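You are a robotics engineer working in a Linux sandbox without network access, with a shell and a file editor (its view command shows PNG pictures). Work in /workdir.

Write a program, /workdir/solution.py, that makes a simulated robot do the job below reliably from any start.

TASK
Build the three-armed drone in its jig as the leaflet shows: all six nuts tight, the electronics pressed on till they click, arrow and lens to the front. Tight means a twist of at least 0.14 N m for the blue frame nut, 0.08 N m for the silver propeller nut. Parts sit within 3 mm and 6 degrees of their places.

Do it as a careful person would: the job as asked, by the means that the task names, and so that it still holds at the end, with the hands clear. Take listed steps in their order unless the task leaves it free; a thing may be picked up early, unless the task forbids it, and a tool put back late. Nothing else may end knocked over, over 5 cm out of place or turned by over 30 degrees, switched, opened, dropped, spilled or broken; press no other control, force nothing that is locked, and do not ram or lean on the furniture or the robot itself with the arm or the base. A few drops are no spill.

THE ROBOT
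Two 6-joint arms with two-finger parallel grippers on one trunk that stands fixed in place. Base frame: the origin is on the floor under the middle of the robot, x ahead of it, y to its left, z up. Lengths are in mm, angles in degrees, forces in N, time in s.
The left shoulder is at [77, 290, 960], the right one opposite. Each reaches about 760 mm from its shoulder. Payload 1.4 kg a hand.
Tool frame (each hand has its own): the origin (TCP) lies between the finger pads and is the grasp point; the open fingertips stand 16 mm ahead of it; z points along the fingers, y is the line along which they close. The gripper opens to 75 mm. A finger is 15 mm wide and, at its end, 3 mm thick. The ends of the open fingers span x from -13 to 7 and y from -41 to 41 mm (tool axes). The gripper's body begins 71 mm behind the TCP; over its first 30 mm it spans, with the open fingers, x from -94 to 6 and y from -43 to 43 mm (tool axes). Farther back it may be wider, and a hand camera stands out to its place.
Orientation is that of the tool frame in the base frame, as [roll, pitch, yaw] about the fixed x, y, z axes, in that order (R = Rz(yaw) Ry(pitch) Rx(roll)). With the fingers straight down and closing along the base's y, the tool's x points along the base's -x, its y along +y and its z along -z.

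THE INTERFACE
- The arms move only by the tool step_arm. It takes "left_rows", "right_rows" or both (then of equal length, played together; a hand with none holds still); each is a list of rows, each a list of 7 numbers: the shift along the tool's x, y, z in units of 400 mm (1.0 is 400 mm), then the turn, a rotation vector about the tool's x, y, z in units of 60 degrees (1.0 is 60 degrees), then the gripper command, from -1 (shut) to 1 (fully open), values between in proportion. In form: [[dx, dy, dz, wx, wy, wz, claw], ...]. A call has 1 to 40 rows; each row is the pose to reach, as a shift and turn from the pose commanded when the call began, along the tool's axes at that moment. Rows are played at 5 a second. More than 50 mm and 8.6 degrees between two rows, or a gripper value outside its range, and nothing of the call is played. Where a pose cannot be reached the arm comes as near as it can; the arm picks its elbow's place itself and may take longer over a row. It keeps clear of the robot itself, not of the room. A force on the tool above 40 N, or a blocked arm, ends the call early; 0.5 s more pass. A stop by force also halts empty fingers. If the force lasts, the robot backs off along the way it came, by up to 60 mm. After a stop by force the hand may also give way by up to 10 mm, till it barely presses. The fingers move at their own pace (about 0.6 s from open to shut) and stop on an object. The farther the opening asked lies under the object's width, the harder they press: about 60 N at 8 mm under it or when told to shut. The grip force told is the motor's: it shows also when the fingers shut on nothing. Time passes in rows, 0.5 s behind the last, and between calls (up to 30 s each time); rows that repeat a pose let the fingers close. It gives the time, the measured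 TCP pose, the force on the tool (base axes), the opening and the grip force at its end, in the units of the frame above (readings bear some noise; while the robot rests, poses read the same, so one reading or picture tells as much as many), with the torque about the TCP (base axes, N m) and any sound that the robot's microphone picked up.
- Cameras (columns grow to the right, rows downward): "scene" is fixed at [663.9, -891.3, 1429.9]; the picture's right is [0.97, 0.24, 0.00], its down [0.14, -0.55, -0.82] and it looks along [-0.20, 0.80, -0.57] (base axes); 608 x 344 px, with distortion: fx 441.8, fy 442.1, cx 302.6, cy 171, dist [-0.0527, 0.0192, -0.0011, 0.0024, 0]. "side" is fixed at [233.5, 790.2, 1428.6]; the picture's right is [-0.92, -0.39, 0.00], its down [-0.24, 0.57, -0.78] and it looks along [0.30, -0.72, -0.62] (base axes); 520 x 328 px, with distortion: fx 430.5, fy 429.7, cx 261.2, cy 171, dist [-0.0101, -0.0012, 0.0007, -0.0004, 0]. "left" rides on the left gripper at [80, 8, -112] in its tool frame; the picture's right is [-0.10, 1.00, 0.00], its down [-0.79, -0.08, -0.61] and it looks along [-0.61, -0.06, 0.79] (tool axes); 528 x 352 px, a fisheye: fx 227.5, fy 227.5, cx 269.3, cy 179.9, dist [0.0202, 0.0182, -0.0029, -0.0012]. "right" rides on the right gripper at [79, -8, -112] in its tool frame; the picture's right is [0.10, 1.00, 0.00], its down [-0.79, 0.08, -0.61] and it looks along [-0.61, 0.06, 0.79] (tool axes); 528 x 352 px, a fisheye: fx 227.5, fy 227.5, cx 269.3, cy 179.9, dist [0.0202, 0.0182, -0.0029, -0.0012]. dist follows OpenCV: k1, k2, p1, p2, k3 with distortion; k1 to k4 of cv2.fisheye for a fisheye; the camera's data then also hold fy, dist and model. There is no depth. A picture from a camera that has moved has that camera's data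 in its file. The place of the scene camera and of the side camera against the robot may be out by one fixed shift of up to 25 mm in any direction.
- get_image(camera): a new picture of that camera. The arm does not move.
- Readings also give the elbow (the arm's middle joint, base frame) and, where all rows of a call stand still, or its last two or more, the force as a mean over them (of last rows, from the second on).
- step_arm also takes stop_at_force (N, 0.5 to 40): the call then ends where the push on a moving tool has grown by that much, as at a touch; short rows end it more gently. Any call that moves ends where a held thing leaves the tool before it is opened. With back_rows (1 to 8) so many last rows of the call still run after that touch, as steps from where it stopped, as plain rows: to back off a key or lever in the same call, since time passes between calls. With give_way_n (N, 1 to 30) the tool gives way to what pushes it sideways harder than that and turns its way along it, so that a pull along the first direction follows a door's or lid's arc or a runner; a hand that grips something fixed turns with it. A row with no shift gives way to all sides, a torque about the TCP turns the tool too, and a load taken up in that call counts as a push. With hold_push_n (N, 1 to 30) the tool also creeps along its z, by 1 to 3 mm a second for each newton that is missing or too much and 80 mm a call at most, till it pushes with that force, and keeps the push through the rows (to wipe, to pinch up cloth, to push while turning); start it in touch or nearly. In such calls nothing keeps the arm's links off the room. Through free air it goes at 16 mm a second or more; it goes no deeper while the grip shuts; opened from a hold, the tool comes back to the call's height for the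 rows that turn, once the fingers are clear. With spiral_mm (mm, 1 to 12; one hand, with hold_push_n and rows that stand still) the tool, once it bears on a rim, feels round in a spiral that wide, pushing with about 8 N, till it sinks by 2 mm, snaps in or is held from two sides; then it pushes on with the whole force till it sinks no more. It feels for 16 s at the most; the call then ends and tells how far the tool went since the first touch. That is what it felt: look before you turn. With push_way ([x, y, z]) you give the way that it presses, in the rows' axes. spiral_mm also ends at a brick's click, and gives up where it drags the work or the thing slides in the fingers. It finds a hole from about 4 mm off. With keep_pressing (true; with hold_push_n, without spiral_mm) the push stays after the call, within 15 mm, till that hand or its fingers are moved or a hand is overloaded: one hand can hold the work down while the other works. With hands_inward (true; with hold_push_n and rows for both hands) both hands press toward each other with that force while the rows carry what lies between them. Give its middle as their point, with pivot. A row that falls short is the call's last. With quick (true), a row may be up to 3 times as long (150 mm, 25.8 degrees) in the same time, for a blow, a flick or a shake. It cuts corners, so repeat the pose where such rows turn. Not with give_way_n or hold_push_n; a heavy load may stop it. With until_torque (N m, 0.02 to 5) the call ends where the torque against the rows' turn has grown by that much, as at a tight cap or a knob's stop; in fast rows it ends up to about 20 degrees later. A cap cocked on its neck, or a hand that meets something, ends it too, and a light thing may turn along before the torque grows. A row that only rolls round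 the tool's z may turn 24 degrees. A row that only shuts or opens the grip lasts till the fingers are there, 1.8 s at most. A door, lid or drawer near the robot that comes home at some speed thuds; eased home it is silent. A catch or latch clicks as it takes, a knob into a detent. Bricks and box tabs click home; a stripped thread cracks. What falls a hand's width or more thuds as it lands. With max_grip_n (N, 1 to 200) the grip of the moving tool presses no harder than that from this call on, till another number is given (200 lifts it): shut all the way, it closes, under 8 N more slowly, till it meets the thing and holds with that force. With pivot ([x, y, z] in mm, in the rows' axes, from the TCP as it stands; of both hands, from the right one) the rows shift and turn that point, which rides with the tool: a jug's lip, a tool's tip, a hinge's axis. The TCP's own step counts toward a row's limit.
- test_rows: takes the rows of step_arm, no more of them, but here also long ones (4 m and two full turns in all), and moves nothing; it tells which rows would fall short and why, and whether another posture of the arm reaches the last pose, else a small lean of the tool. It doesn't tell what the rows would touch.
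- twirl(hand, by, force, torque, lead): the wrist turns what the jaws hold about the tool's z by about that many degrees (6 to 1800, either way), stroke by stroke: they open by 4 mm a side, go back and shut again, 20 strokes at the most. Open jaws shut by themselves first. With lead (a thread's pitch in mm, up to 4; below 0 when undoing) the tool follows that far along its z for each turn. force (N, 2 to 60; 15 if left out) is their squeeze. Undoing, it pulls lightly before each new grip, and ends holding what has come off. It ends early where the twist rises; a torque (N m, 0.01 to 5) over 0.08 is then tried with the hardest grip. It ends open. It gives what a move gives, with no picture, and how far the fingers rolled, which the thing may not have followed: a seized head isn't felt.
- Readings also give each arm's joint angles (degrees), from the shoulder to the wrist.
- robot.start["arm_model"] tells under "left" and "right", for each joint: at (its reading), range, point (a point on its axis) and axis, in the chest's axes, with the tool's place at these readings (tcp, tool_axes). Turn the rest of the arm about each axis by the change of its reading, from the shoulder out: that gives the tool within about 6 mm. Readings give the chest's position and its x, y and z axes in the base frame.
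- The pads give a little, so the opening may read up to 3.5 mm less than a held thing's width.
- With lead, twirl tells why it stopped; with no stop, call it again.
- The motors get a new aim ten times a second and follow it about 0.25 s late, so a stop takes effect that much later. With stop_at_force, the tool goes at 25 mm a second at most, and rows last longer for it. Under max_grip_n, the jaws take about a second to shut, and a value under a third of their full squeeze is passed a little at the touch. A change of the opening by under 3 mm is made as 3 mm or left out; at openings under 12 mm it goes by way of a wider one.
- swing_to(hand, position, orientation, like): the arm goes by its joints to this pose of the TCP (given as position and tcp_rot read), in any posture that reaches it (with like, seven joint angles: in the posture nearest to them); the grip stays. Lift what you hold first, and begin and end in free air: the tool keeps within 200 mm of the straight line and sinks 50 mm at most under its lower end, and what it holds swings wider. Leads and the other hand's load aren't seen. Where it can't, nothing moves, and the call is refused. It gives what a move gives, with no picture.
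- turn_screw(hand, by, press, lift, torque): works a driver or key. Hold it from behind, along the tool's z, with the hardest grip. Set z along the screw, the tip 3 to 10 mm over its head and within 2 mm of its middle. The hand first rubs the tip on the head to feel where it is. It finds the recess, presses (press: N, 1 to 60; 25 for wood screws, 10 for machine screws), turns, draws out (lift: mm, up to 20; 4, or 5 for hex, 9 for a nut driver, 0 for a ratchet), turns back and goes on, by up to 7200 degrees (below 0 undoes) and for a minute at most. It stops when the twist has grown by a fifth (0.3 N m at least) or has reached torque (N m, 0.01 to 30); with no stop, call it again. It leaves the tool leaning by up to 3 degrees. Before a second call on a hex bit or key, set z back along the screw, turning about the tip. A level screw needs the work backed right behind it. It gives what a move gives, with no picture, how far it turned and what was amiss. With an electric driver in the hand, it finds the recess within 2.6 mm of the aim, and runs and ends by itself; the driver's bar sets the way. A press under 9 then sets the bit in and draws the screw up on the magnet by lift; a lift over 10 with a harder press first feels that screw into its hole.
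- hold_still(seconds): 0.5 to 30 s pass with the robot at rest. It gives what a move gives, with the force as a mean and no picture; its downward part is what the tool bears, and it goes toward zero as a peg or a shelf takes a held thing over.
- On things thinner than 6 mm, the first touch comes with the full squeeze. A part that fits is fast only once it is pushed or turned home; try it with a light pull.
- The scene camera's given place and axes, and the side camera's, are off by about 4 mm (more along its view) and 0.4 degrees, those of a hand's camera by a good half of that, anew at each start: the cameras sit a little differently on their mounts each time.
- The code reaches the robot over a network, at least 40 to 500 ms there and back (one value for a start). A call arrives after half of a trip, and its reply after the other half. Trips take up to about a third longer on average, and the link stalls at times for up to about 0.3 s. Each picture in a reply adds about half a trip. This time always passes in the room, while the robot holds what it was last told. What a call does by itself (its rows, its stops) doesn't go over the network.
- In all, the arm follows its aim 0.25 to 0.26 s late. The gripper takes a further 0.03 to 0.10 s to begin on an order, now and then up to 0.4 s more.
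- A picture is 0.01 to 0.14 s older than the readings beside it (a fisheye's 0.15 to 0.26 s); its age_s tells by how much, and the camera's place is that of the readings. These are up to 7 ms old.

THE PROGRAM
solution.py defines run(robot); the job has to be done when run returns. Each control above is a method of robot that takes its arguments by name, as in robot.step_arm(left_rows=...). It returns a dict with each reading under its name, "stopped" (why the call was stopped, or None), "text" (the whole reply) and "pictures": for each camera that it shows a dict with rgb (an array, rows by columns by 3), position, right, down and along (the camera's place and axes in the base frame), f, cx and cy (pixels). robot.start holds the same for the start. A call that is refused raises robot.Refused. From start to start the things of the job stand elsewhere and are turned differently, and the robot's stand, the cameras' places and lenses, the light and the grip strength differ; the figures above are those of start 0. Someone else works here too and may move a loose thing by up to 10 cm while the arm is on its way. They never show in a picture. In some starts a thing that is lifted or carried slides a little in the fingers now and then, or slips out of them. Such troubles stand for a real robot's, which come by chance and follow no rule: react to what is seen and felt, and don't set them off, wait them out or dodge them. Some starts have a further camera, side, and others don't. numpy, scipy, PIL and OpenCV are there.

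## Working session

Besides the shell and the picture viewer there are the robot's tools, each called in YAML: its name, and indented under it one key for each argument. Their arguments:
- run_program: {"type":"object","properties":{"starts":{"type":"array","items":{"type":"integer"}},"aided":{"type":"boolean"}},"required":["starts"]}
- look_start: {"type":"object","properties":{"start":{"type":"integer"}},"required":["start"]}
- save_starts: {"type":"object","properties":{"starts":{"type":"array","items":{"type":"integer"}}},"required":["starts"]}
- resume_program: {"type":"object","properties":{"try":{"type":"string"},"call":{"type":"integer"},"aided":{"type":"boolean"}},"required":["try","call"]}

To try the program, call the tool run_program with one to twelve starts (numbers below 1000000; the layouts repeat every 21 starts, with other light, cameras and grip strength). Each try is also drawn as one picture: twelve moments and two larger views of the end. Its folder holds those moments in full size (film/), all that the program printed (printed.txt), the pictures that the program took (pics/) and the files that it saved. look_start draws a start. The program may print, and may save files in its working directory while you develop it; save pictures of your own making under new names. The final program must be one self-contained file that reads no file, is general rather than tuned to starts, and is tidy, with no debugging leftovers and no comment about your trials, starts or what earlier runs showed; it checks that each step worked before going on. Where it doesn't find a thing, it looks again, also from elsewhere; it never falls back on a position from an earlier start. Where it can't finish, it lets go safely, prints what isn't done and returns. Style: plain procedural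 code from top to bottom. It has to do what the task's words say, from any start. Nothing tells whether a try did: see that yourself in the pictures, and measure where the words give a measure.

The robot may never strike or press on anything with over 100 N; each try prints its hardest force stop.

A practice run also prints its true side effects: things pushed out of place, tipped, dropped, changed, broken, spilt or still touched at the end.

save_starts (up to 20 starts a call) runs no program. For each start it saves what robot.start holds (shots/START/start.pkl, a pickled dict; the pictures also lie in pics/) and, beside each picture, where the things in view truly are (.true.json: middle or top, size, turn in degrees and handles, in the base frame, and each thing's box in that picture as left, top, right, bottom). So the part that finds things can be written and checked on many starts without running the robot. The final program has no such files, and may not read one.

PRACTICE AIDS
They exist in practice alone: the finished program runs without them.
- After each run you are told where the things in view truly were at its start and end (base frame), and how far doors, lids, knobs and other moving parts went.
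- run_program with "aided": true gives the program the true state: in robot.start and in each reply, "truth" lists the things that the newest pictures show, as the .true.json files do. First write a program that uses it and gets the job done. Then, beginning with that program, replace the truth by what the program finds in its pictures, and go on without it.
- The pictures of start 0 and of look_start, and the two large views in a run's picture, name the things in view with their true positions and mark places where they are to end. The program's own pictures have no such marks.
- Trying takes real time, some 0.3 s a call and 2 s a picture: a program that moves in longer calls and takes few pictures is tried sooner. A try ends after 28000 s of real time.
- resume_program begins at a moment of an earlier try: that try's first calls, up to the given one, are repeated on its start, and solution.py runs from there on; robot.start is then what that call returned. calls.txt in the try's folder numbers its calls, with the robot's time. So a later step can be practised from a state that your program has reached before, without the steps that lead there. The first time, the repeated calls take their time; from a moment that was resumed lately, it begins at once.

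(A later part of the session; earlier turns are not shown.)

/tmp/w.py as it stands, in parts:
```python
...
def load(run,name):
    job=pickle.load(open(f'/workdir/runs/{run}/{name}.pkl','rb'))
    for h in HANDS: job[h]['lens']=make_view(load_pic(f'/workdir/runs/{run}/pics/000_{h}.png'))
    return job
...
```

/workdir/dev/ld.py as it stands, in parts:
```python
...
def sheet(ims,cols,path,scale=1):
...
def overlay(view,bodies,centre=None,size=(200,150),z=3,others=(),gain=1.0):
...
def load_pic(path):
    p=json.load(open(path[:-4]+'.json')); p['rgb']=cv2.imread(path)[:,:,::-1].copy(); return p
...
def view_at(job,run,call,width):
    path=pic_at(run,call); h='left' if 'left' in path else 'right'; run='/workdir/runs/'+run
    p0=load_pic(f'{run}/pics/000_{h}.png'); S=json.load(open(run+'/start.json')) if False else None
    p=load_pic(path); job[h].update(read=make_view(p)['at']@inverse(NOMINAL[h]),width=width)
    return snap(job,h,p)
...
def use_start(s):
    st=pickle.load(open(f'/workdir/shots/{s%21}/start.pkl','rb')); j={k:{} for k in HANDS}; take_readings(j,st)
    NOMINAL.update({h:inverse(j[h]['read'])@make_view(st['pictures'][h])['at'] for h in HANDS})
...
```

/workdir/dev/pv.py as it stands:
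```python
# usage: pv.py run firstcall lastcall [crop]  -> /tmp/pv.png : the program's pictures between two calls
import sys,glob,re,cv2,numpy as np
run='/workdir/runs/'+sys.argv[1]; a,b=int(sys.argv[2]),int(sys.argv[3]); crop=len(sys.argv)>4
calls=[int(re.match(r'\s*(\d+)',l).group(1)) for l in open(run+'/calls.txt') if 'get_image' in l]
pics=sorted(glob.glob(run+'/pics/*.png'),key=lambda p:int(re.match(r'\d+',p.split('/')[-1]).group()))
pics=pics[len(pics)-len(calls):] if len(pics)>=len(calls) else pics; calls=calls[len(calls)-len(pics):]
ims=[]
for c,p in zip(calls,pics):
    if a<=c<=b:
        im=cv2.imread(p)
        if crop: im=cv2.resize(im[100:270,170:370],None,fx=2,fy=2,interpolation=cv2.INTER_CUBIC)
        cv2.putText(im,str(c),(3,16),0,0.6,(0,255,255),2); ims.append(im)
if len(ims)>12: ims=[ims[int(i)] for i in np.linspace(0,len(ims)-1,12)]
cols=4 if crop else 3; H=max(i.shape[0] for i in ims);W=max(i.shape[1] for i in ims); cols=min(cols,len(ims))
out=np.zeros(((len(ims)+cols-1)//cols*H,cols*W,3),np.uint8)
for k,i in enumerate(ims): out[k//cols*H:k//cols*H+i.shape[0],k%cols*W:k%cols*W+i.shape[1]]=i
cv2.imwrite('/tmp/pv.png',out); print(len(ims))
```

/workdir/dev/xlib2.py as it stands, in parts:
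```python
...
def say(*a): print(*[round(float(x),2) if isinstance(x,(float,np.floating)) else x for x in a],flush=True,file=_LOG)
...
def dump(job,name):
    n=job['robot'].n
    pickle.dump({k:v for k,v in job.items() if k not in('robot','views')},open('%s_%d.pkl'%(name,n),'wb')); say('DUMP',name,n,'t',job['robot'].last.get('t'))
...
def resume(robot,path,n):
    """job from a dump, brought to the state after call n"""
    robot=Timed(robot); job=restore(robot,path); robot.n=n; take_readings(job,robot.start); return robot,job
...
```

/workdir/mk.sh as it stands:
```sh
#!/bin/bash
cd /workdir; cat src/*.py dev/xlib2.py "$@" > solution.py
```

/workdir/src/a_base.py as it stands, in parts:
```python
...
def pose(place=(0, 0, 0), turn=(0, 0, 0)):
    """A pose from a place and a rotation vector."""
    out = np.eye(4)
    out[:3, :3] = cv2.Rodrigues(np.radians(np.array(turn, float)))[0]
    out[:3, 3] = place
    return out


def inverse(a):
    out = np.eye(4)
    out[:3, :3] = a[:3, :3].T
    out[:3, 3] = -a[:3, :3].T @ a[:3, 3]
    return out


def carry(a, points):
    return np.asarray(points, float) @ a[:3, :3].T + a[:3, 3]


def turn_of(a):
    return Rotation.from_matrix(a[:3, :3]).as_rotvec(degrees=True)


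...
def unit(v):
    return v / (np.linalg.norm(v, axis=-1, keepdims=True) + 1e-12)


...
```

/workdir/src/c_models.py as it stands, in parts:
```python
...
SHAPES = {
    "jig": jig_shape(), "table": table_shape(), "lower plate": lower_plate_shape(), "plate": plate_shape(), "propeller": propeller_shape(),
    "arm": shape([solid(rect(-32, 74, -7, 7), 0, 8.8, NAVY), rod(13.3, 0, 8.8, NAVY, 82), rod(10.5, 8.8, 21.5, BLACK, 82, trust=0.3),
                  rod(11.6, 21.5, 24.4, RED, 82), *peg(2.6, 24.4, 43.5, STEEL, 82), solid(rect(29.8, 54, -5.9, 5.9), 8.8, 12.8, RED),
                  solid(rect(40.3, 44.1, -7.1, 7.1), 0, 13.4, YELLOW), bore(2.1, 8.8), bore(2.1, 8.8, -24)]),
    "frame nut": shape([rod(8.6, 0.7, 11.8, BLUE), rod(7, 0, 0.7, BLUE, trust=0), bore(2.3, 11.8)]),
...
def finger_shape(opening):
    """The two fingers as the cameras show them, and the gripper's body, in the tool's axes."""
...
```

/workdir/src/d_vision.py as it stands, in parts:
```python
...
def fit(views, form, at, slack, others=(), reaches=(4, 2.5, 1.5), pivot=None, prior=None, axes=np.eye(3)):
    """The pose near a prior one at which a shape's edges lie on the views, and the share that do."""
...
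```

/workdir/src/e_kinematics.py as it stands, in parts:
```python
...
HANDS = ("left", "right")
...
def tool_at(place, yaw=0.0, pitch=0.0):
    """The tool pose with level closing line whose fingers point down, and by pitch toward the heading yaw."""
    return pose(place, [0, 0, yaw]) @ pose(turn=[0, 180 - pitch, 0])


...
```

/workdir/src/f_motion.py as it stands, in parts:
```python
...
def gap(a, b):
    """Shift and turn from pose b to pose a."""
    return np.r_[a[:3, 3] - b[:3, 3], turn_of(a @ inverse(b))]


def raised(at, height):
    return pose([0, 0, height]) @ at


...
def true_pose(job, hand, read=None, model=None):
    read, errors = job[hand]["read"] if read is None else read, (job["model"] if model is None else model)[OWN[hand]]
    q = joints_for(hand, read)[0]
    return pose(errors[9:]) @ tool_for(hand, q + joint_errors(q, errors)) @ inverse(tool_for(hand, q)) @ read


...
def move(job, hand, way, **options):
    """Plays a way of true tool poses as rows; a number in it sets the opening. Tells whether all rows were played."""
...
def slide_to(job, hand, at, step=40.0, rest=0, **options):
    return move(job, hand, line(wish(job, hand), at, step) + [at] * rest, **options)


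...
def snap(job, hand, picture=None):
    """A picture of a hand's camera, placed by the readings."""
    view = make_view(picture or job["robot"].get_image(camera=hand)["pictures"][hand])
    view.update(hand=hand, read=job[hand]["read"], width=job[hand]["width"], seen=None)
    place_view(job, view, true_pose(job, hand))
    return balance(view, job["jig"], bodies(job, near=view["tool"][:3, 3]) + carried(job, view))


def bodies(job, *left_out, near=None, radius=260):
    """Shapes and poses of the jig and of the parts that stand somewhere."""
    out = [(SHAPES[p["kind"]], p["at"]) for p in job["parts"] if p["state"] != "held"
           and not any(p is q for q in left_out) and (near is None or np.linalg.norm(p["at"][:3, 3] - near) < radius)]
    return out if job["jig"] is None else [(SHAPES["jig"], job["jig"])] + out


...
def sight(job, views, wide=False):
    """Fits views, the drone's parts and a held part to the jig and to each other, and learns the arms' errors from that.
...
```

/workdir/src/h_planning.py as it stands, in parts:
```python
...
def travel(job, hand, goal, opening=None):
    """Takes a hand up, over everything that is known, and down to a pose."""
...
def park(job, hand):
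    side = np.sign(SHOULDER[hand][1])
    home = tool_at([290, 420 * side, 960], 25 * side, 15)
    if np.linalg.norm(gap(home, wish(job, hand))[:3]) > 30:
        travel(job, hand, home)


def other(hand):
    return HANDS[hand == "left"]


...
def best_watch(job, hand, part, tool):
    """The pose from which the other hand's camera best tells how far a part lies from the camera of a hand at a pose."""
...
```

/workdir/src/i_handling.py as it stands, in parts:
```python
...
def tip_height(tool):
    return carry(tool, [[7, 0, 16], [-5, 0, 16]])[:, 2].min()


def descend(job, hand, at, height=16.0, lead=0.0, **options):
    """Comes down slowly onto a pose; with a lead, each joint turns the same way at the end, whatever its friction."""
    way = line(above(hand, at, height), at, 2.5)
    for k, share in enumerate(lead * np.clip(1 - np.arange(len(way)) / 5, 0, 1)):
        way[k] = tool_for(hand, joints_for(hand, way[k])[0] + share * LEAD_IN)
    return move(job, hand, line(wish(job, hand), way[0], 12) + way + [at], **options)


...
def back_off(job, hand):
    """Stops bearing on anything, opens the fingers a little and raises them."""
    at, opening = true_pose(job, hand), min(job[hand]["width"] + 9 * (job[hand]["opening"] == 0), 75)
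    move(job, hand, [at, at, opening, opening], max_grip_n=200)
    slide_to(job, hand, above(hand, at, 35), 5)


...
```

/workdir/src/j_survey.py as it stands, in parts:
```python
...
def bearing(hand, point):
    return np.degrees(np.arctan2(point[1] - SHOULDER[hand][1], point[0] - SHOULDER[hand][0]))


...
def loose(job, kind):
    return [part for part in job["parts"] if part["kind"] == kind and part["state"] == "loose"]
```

View /tmp/pv.png

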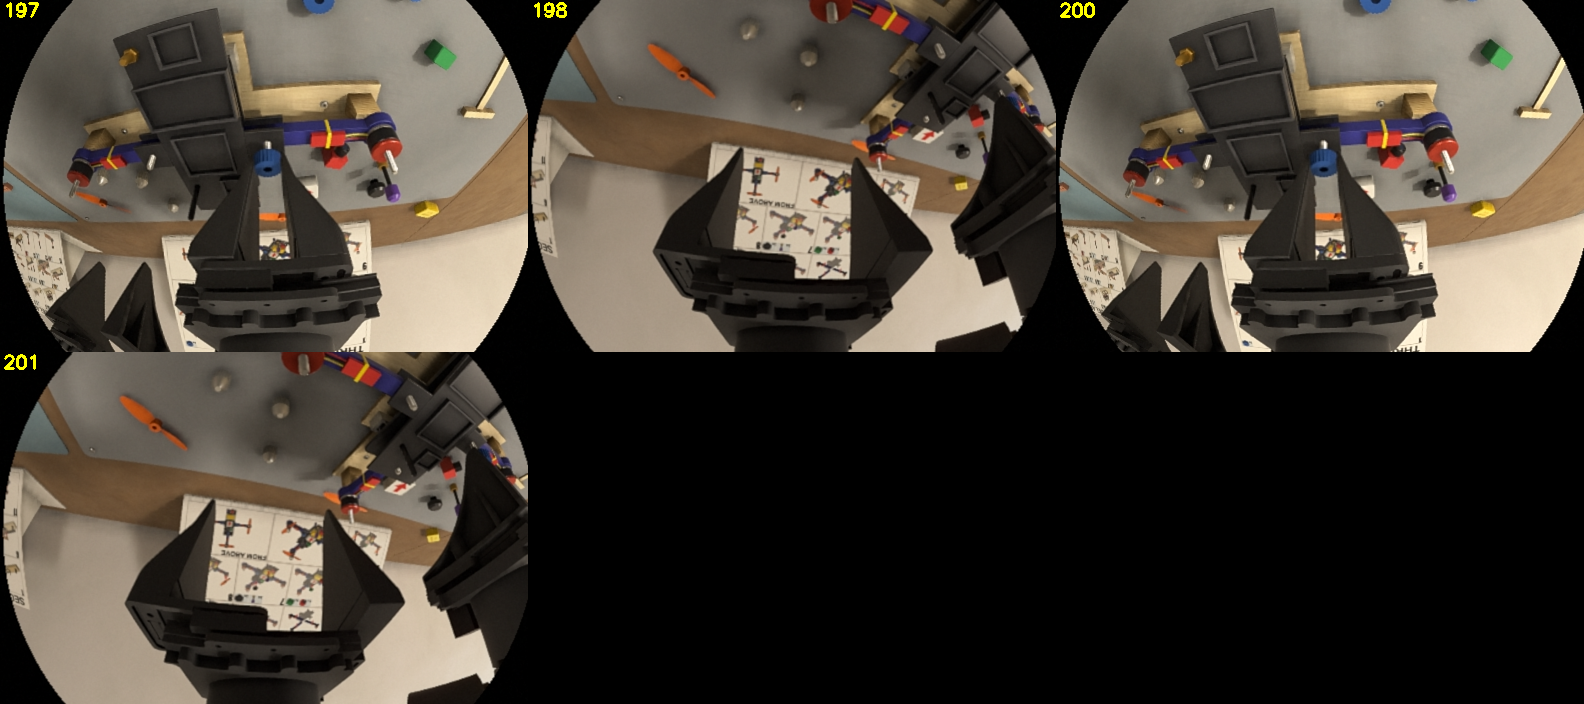

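```bash
cd /workdir; cat >> dev/ld.py <<'E'
def load_job(run,name):
    job=pickle.load(open(f'/workdir/runs/{run}/{name}.pkl','rb')); job['robot']=type('R',(),dict(n=0))
    s=int(run.split('start')[1]); p={h:load_pic(f'/workdir/runs/{run}/pics/000_{h}.png') for h in HANDS}
    if s<21: use_start(s)
    return job
def lastdump(run,pat,call):
    f=[(int(x[:-4].split('_')[-1]),x.split('/')[-1][:-4]) for x in glob.glob(f'/workdir/runs/{run}/{pat}*.pkl')]
    return max(x for x in f if x[0]<=call)[1]
def pair(run,call):
    job=load_job(run,lastdump(run,'held',call)); h=[h for h in HANDS if job[h]['held']][0]
    return job,h,[view_at(job,run,call-1,job[h]['width']),view_at(job,run,call,75)]
E
cat > /tmp/w2.py <<'E'
exec(open('/workdir/dev/ld.py').read())
ims=[]
for run,call in (('027_start9',198),('027_start9',159),('027_start9',100),('027_start0',222),('027_start4',183),('027_start1',188),('027_start0',155),('027_start4',119)):
    job,h,V=pair(run,call); part=job[h]['held']
    for _ in range(2): sight(job,V); V[1]['near']=V[1]['near'][:1]
    t=V[0]['tool']; ims.append(overlay(V[1],[(finger_shape(V[0]['width']),t),(SHAPES[part['kind']],t@part['grip'])],carry(t,[0,0,-10]),(130,110),3,gain=1.8))
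sheet(ims,4,'/tmp/s.png')
E
python /tmp/w2.py | sed -E 's/ +/ /g; s/\[ /[/g' | awk 'NR%2==1'; sed -n '/DUMP held4 /,/misfit 189/p' runs/027_start9/log.txt | grep -E "sight|held" | sed -E 's/ +/ /g; s/\[ /[/g' | head -9
```

```text
 sight [0.77 0.7 ] [1413. 1103.] [-0.21 -0.62 0.19 -0.01 -0.38 0.08] [4.18 1.17 2.06 0.6 -0.83 0.04] [0.67 0.14] [62. 33.] [-0.07 -0.12 -0.04 0.02 -0.04 0. ]
 sight [0.69 0.7 ] [786. 1087.] [0.03 2.25 -1.25 0.14 0.08 0.25] [-4.11 -0.77 -1.41 -0.15 0.3 -0.06] [0.72 0.76] [311. 260.] [-0.18 0.07 0.25 -0.01 0.07 0.06]
 sight [0.82 0.77] [359. 1138.] [0.62 2.28 0.09 -0.22 0.12 0.09] [-0.58 -0.89 0.15 -0.64 -0.41 -0.38] [0.74 0.73] [396. 168.] [-0.05 -0.29 0.23 0.21 0.2 0.25]
 sight [0.75 0.67] [1371. 1459.] [-0.23 1.01 -0.23 0.15 0.12 0.42] [0.24 -0.04 -0.59 0.01 -0.16 -0.1 ] [0.72 0.7 ] [74. 34.] [-0.41 0.09 0.49 -0. 0.01 -0. ]
 sight [0.72 0.7 ] [1279. 1124.] [0.22 -0.55 -0.8 -0.14 -0.07 -0.07] [1.88 -0.37 0.81 0.15 -0.28 0.09] [0.7 0.11] [64. 39.] [0.14 0.08 -0.06 0.02 -0. -0. ]
 sight [0.72 0.58] [1531. 1066.] [-0.35 -0.29 0.46 0.01 0.4 0.02] [1.73 -1.41 -0.91 -0.45 -0.13 -0.73] [0.84 0.16] [60. 28.] [-0.02 -0.04 0.04 -0.03 -0.1 0. ]
 sight [0.82 0.75] [264. 316.] [-0.13 -0.05 0.51 0.05 -0.26 -0.2 ] [0.99 0.46 0.49 0.51 -0.58 -0.13] [0.66 0.76] [424. 297.] [-0.86 0.04 0.31 -0.07 0.23 -0.06]
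 sight [0.72 0.73] [320. 475.] [1.26 -0.24 1.75 0.09 -0.28 -0.06] [-0.04 -0.81 0.53 -0.74 -0.29 -0.13] [0.72 0.61] [452. 281.] [-0.13 0.1 0.02 0.21 0.04 -0.16]
DUMP held4 175 t 313.5
 held [-0.68 -0.26 -0.49 -0.05 -0.21 0. ] 0.69
 sight [0.76 0.72] [1390. 1128.] [0.11 -0.43 0.74 -0.14 -0.26 -0.04] [3.69 1.1 1.85 0.57 -0.81 -0.13] [0.68 0.18] [62. 30.] [0.03 -0.1 0. 0.02 -0.05 0. ]
 held [-0. -0.03 0. -0.09 -0.18 0.03] 0.72
 sight [0.77 0.71] [1388. 1107.] [0.16 -0.18 0.29 0.07 -0.17 0.08] [2.82 0.76 1.03 0.41 -0.57 0. ] [0.66 0.15] [62. 29.] [-0.18 0.03 0.13 0.02 0.02 0. ]
 held [-0.02 -0.07 0.01 -0.07 -0.06 0. ] 0.71
 sight [0.77 0.71] [1416. 1086.] [-0.25 -1.07 0.72 0. -0.25 0.01] [1.92 0.57 0.76 0.24 -0.33 0.02] [0.7 0.16] [61. 26.] [-0.04 -0.03 0.03 0.02 -0.04 0. ]
 held [-0.04 0.01 0.03 -0.08 -0.03 0.01] 0.71
 sight [0.76 0.71] [1412. 1084.] [-0.18 -0.76 0.91 0.09 -0.23 0.02] [1.48 0.33 0.39 0.18 -0.21 0.13] [0.68 0.13] [60. 23.] [-0.01 0.01 0. 0.01 -0.01 0. ]
```

View /tmp/s.png

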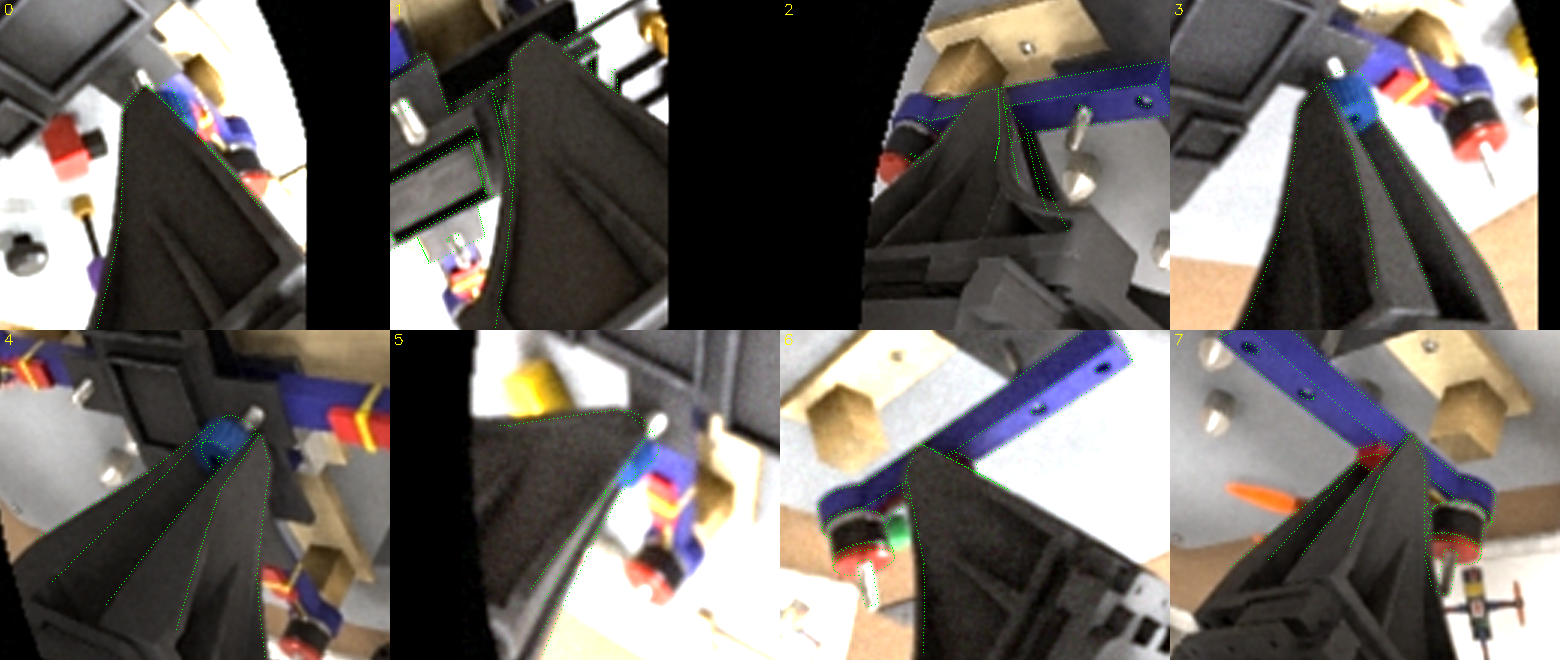

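```bash
cd /workdir; cat > /tmp/w3.py <<'E'
exec(open('/workdir/dev/ld.py').read())
_s=say; say=lambda *a:None
for run,call in (('027_start9',180),('027_start9',198),('027_start9',274),('027_start9',340),('027_start0',213),('027_start0',222),('027_start4',180),('027_start4',183),('027_start1',179),('027_start1',188)):
    job,h,V=pair(run,call); part=job[h]['held']; g0=part['grip']; tk=part['taken']
    for _ in range(2): sight(job,V); V[1]['near']=V[1]['near'][:1]
    t=V[0]['tool']; V[1]['near']=V[1]['near']+V[0]['near']; form=SHAPES[part['kind']]; ray=unit((t@g0)[:3,3]-V[0]['at'][:3,3]); out=[]
    for d in (-4,-2,0,2):
        at,sh=fit(V,form,pose(ray*d)@t@g0,[4,4,4,2,2,2],bodies(job,near=t[:3,3]),(4,3,2,1.5),prior=t@g0); out.append((round(sh,2),at))
    sh,at=max(out,key=lambda x:x[0]); 
    fa,fs=fit(V[1:],finger_shape(V[0]['width']),t,[2,2,2,.1,.1,.1],[(form,at)])
    print(run,call,sh,'grip',(inverse(t)@at)[:3,3],'taken',tk[:3,3],'along',round((at[:3,3]-(t@g0)[:3,3])@ray,2),'tilt',turn_of(inverse(t)@at@inverse(g0))[:2],'z',round(at[2,3]-743,1),'| fingers',round(fs,2),round((fa[:3,3]-t[:3,3])@ray,2))
E
python /tmp/w3.py;  grep -B9 "DUMP held4" runs/027_start9/log.txt | grep -v -E "HEARD|TRUTH|sight" | sed -E 's/ +/ /g; s/\[ /[/g' | head -24; python dev/pv.py 027_start9 166 175 c
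```

```text
027_start9 180 0.59 grip [ 5.51 -0.15 13.56] taken [ 4.02  0.   17.04] along -3.66 tilt [-0.64  0.51] z 59.7 | fingers 0.73 0.89
027_start9 198 0.64 grip [ 5.25 -0.03 13.97] taken [ 4.02  0.   17.04] along -3.19 tilt [-0.59  0.54] z 53.5 | fingers 0.74 0.36
027_start9 274 0.54 grip [ 2.81 -0.48 17.3 ] taken [ 5.46 -0.   16.49] along 2.21 tilt [-0.17  0.58] z 55.1 | fingers 0.59 -0.48
027_start9 340 0.63 grip [ 6.78  0.05 13.42] taken [ 5.57 -0.   16.45] along -3.17 tilt [-0.08 -1.82] z 58.5 | fingers 0.7 0.05
027_start0 213 0.76 grip [ 5.62 -0.2  16.02] taken [ 4.57  0.   16.39] along -0.93 tilt [-0.25 -0.18] z 60.5 | fingers 0.66 0.59
027_start0 222 0.74 grip [ 5.7   0.08 15.93] taken [ 4.57  0.   16.39] along -1.07 tilt [-1.33 -0.15] z 50.9 | fingers 0.64 1.01
027_start4 180 0.64 grip [ 4.5   0.25 14.7 ] taken [ 3.58  0.   16.57] along -2.07 tilt [-1.05  0.32] z 60.6 | fingers 0.5 0.9
027_start4 183 0.69 grip [ 5.27 -0.05 13.65] taken [ 3.58  0.   16.57] along -3.38 tilt [0.18 0.46] z 54.2 | fingers 0.47 0.7
027_start1 179 0.77 grip [ 3.84 -0.22 15.27] taken [ 2.57  0.   16.78] along -2.0 tilt [ 0.05 -1.65] z 59.9 | fingers 0.74 1.23
027_start1 188 0.75 grip [ 3.97 -0.26 15.36] taken [ 2.57  0.   16.78] along -1.99 tilt [ 0.47 -0.91] z 51.1 | fingers 0.68 1.35
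 miss [-1.15 -0.8 2.74] 0.75 None 0.22
 miss [2.45 -1.18 0.23] 0.57 2.74 0.23
 miss [0.42 1.26 0.23] 0.6 2.75 0.23
 width 15.8 [-0.52 1.24 -0.06 -0.2 -0.27 -0.25]
 held [-0.75 -0.24 -0.55 -0.03 -0.07 -0. ] 0.57
DUMP held4 175 t 313.5
--
 miss [-0.93 -0.82 3.72] 0.79 None 0.24
 miss [3.35 -1.15 0.25] 0.62 3.13 0.24
 miss [-1.01 1.14 0.26] 0.7 2.96 0.25
 width 15.8 [0.88 1.11 -0.6 -0.03 -0.15 -0.11]
 held [-0.78 -0.39 -0.64 -0.08 0.07 -0.01] 0.5
DUMP held4 269 t 447.9
--
 miss [-0.16 0.11 3.33] 0.8 None 0.23
 miss [4. -1.03 0.26] 0.71 2.95 0.24
 miss [-1.18 0.85 0.25] 0.62 3.05 0.25
 width 16.3 [1.02 0.84 -0.65 0.07 -0.25 0.21]
 held [-0.29 -0.26 -0.25 -0.05 0.21 -0.02] 0.54
DUMP held4 335 t 562.0
--
 miss [2.56 -1. 0.26] 0.6 2.53 0.25
 miss [-0.39 2.2 0.26] 0.62 2.31 0.26
 width 16.3 [0.34 2.18 -0.38 0.14 -0.37 0.13]
5
```

View /tmp/pv.png

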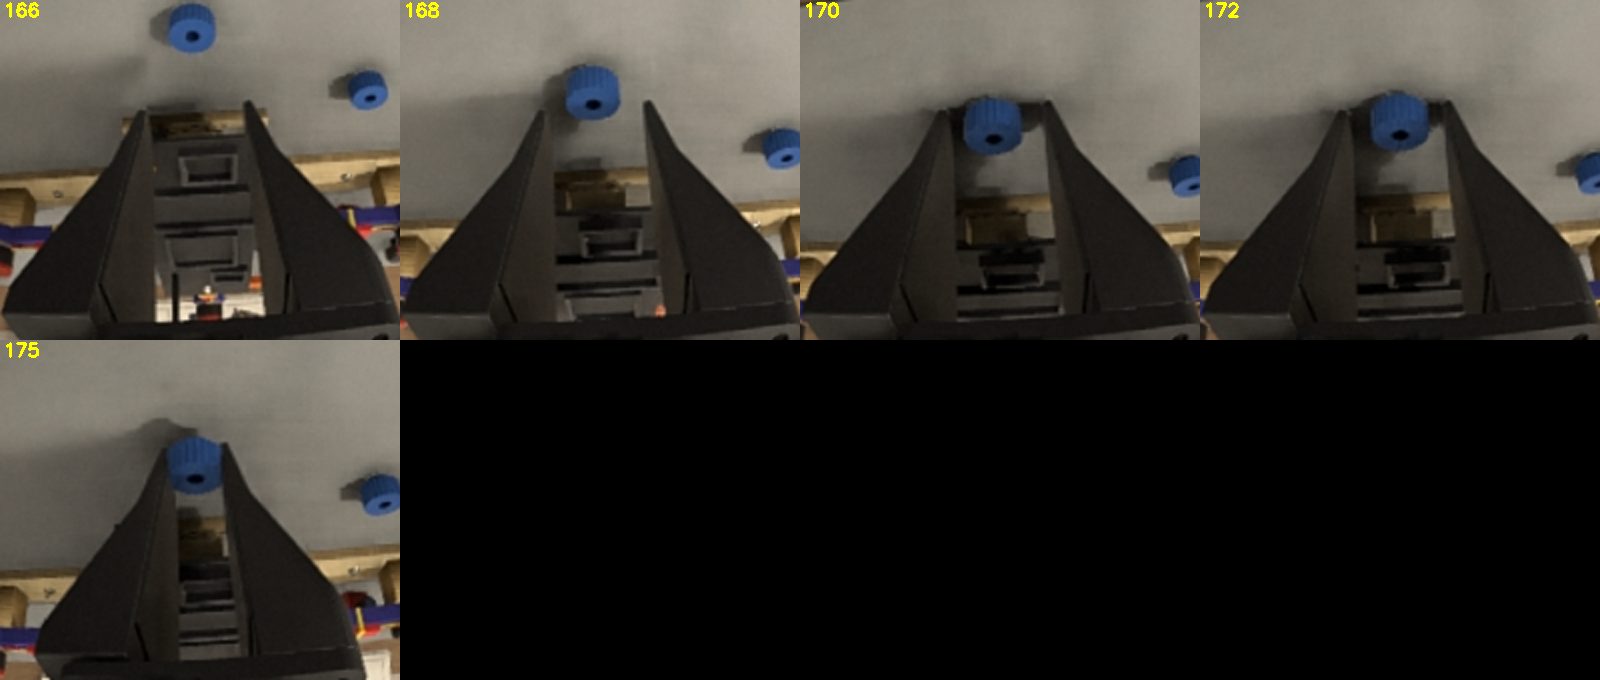

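```bash
cd /workdir; for r in 024_start0 024_start1 024_start4 024_start9 027_start0 027_start1 027_start4 027_start9; do echo -n "$r: "; awk '/^take/{k=$2; h=($3=="nut")?$4:$3; n=0} /^  miss/{ d=$(NF-1); if (d!="None" && n==0) {printf "%s/%s:%s ", substr(k,1,3), substr(h,1,1), d; n=1} }' runs/$r/log.txt; echo; done
```

```text
024_start0: arm/r:0.52 arm/l:-1.51 arm/r:0.5 arm/r:0.51 arm/l:-0.3 pla/l:-1.13 pla/l:-1.3 
024_start1: arm/r:-0.86 arm/r:-0.15 arm/l:-1.15 fra/l:1.62 fra/l:2.52 fra/l:1.6 fra/l:1.96 fra/l:1.05 
024_start4: arm/r:0.95 arm/r:1.94 arm/r:1.41 fra/r:-0.55 fra/r:0.73 fra/r:-0.29 fra/r:0.95 fra/r:0.16 
024_start9: arm/r:-0.12 arm/r:0.55 arm/r:0.05 
027_start0: arm/r:0.27 arm/l:-0.82 arm/r:0.02 arm/r:-0.23 arm/l:-1.98 pla/l:-1.7 fra/l:1.86 
027_start1: arm/r:-1.15 arm/r:-0.09 arm/l:-1.57 fra/l:2.77 
027_start4: arm/r:1.79 arm/r:1.17 arm/r:1.3 fra/r:-0.78 
027_start9: arm/r:-0.69 arm/r:0.84 fra/l:2.74 fra/l:3.13 fra/l:2.95 fra/l:2.53 
```

```bash
cd /workdir; ls runs/027_start9/*.pkl runs/027_start4/*.pkl | xargs -n1 basename | tr '\n' ' '; cat > dev/x19.py <<'E'
def both(job,h,tag,D,part=None):
    V=[snap(job,h),snap(job,other(h))]; k=V[0]['tool']; held=job[h]['held']; job[h]['held']=None
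    sight(job,V); job[h]['held']=held
    t=V[0]['tool']; V[1]['near']=V[1]['near'][:1]
    fa,fs=fit(V[1:],finger_shape(V[0]['width']),t,[2,2,2,.1,.1,.1],bodies(job,near=t[:3,3]))
    say('TOUCH',tag,'kin',tip_height(k)-742,'anch',tip_height(t)-742,'seenB',tip_height(fa)-742,fs,'F',job[h]['force'][2],'lag',gap(job[h]['read'],job[h]['aim'])[2])
    D.append((tag,[{k:v for k,v in w.items() if k not in('tints',)} for w in V]))
def run(robot):
    robot,job=resume(robot,'/workdir/runs/027_start9/seat4_163.pkl',163); D=[]
    h='left'; nut=min(loose(job,'frame nut'),key=lambda p:np.linalg.norm(p['at'][:2,3]-[392,57]))
    park(job,'right')
    for pitch in (20,0):
        T=tool_at(nut['at'][:3,3],bearing(h,nut['at'][:3,3]),pitch)@pose([-4,0,-16.5])
        travel(job,h,raised(T,30),31)
        w=best_watch(job,h,dict(kind='frame nut',grip=inverse(T)@nut['at'],width=31),T); travel(job,'right',w,75)
        both(job,h,'hover',D)
        for z in (-2,-5,-10,-16):
            descend(job,h,raised(T,z),26); both(job,h,'p%d z%d'%(pitch,z),D)
        descend(job,h,raised(T,-10),26); both(job,h,'open',D)
        move(job,h,[0,0],max_grip_n=200); both(job,h,'shut',D)
        at=true_pose(job,h); slide_to(job,h,raised(at,15),5); both(job,h,'lifted',D)
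        slide_to(job,h,raised(at,-3),2.5); back_off(job,h); park(job,'right')
    del job['robot']; pickle.dump((job,D),open('touch.pkl','wb'))
E
./mk.sh dev/x19.py
```

```text
held0_55.pkl held1_80.pkl held2_111.pkl held3_144.pkl held4_175.pkl rest4_190.pkl seat0_46.pkl seat1_70.pkl seat2_101.pkl seat3_134.pkl seat4_165.pkl held0_55.pkl held1_83.pkl held2_114.pkl held3_142.pkl held4_175.pkl held4_269.pkl held4_335.pkl held4_407.pkl rest4_425.pkl seat0_46.pkl seat1_73.pkl seat2_104.pkl seat3_132.pkl seat4_163.pkl 
```

resume_program:
  try: "027_start9"
  call: 163
  aided: true

```text
start 9: the program ran to its end; ended at 381 s after 59 calls; force stops 0; side effects: none; picture: runs/028_start9/film.png
truly, at the start (base frame, mm): motor arm middle [330.0, -243.0, 764.0], turned -98.0 degrees; orange propeller middle [690.0, 20.0, 746.0], turned 77.0 degrees; motor arm middle [404.0, -283.0, 764.0], turned -97.0 degrees; orange propeller middle [422.0, -424.0, 746.0], turned -3.0 degrees; motor arm middle [475.0, -274.0, 764.0], turned -76.0 degrees; orange propeller middle [609.0, -264.0, 746.0], turned 44.0 degrees; upper frame plate middle [433.0, 240.0, 768.0], turned -90.0 degrees; blue frame nut middle [380.0, 116.0, 748.0], turned 117.0 degrees; blue frame nut middle [350.0, -22.0, 748.0], turned -71.0 degrees; blue frame nut middle [392.0, 57.0, 748.0], turned -102.0 degrees; silver propeller nut middle [552.0, -141.0, 751.0], turned 19.0 degrees; silver propeller nut middle [588.0, -169.0, 751.0], turned -75.0 degrees; silver propeller nut middle [620.0, -131.0, 751.0], turned -56.0 degrees; flight controller middle [602.0, 51.0, 749.0], turned -86.0 degrees; flight battery middle [717.0, 289.0, 750.0], turned 58.0 degrees; nose camera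 middle [532.0, 82.0, 752.0], turned -114.0 degrees
truly, at the end (base frame, mm): motor arm middle [571.0, -26.0, 795.0], turned 0.0 degrees; orange propeller middle [690.0, 20.0, 746.0], turned 77.0 degrees; motor arm middle [475.0, -101.0, 795.0], turned -90.0 degrees; orange propeller middle [422.0, -424.0, 746.0], turned -3.0 degrees; motor arm middle [476.0, 50.0, 795.0], turned 89.0 degrees; orange propeller middle [609.0, -264.0, 746.0], turned 44.0 degrees; upper frame plate middle [467.0, -26.0, 801.0], turned -90.0 degrees; blue frame nut middle [380.0, 116.0, 748.0], turned 117.0 degrees; blue frame nut middle [350.0, -22.0, 748.0], turned -71.0 degrees; blue frame nut middle [391.0, 56.0, 748.0], turned -104.0 degrees; silver propeller nut middle [552.0, -141.0, 751.0], turned 19.0 degrees; silver propeller nut middle [538.0, -197.0, 751.0], turned -70.0 degrees; silver propeller nut middle [620.0, -131.0, 751.0], turned -56.0 degrees; flight controller middle [602.0, 51.0, 749.0], turned -86.0 degrees; flight battery middle [717.0, 289.0, 750.0], turned 58.0 degrees; nose camera middle [532.0, 82.0, 752.0], turned -114.0 degrees
```

```bash
cd /workdir; grep -E "TOUCH" runs/028_start9/log.txt; cat > /tmp/w4.py <<'E'
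exec(open('/workdir/dev/ld.py').read())
job,D=pickle.load(open('/workdir/runs/028_start9/touch.pkl','rb')); ims=[]
nut=min(loose(job,'frame nut'),key=lambda p:np.linalg.norm(p['at'][:2,3]-[392,57]))
for tag,V in D:
    for v in V: v['tints']={}
    t=V[0]['tool']; F=(finger_shape(V[0]['width']),t); V[1]['near']=V[1]['near'][:1]+[F]
    at,sh=fit(V,SHAPES['frame nut'],raised(nut['at'],12*(tag=='lifted')),[4,4,4,1,1,1],(),(7,5,4,3,2,1.5)); V[1]['near']=V[1]['near'][:1]
    say(tag,at[:3,3],sh,(inverse(t)@at)[:3,3])
    if tag in('open','shut','lifted','hover'): ims.append(overlay(V[1],[F,(SHAPES['frame nut'],at)],carry(t,[0,0,10]),(78,66),5,gain=1.3))
sheet(ims,4,'/tmp/s.png')
E
python /tmp/w4.py
```

```text
TOUCH hover kin 29.66 anch 30.46 seenB 30.15 0.07 F 0.3 lag 0.17
TOUCH p20 z-2 kin -1.61 anch -0.78 seenB -1.26 0.7 F 2.8 lag 0.91
TOUCH p20 z-5 kin -1.67 anch -1.01 seenB -1.19 0.69 F 4.8 lag 3.83
TOUCH p20 z-10 kin -2.39 anch -1.38 seenB -1.74 0.73 F 6.8 lag 8.09
TOUCH p20 z-16 kin -2.52 anch -1.54 seenB -1.58 0.76 F 12.8 lag 13.78
TOUCH open kin -1.76 anch -1.46 seenB -1.99 0.68 F 7.8 lag 8.72
TOUCH shut kin -1.56 anch -1.34 seenB -2.14 0.71 F 6.0 lag 8.82
TOUCH lifted kin 5.85 anch 4.76 seenB 4.3 0.62 F 0.2 lag -7.83
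TOUCH hover kin 28.75 anch 28.19 seenB 28.97 0.54 F -0.2 lag -1.75
TOUCH p0 z-2 kin -0.9 anch -1.12 seenB 0.21 0.58 F 2.0 lag 0.57
TOUCH p0 z-5 kin -1.06 anch -1.06 seenB -0.17 0.51 F 3.0 lag 3.4
TOUCH p0 z-10 kin -1.46 anch -1.11 seenB -0.37 0.55 F 6.1 lag 7.98
TOUCH p0 z-16 kin -2.04 anch -1.44 seenB -0.68 0.58 F 8.4 lag 13.36
TOUCH open kin -1.6 anch -1.42 seenB -1.15 0.61 F 4.0 lag 7.84
TOUCH shut kin -1.34 anch -1.16 seenB -1.01 0.68 F 4.1 lag 8.04
TOUCH lifted kin 5.7 anch 5.28 seenB 3.34 0.64 F -0.4 lag -8.07
hover [393.36  59.   742.54] 0.44 [14.76  1.48 45.04]
p20 z-2 [394.8   57.32 741.29] 0.59 [ 2.34  0.44 17.65]
p20 z-5 [395.17  57.33 741.12] 0.6 [ 2.87  0.39 17.38]
p20 z-10 [394.72  57.65 741.07] 0.61 [ 3.29  0.34 16.9 ]
p20 z-16 [394.72  57.4  740.8 ] 0.55 [ 0.5   0.14 17.97]
open [394.75  57.55 740.94] 0.6 [ 2.13  0.34 17.37]
shut [393.8   55.72 742.35] 0.54 [ 1.67 -0.49 16.16]
lifted [392.08  56.96 753.87] 0.19 [-2.24 -0.53 11.71]
hover [391.9   57.82 743.78] 0.69 [ 3.1  -0.98 42.43]
p0 z-2 [391.79  57.88 744.47] 0.62 [ 4.4  -0.62 12.42]
p0 z-5 [391.92  57.78 744.17] 0.65 [ 3.76 -0.55 12.78]
p0 z-10 [392.52  57.26 743.22] 0.67 [ 3.13 -0.59 13.68]
p0 z-16 [392.86  57.02 742.94] 0.67 [ 2.25 -0.69 13.65]
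open [392.88  57.05 742.69] 0.67 [ 2.65 -0.71 13.89]
shut [393.18  56.57 742.99] 0.56 [ 2.17 -0.2  13.85]
lifted [391.11  57.81 748.42] 0.56 [ 1.52 -0.3  14.95]
```

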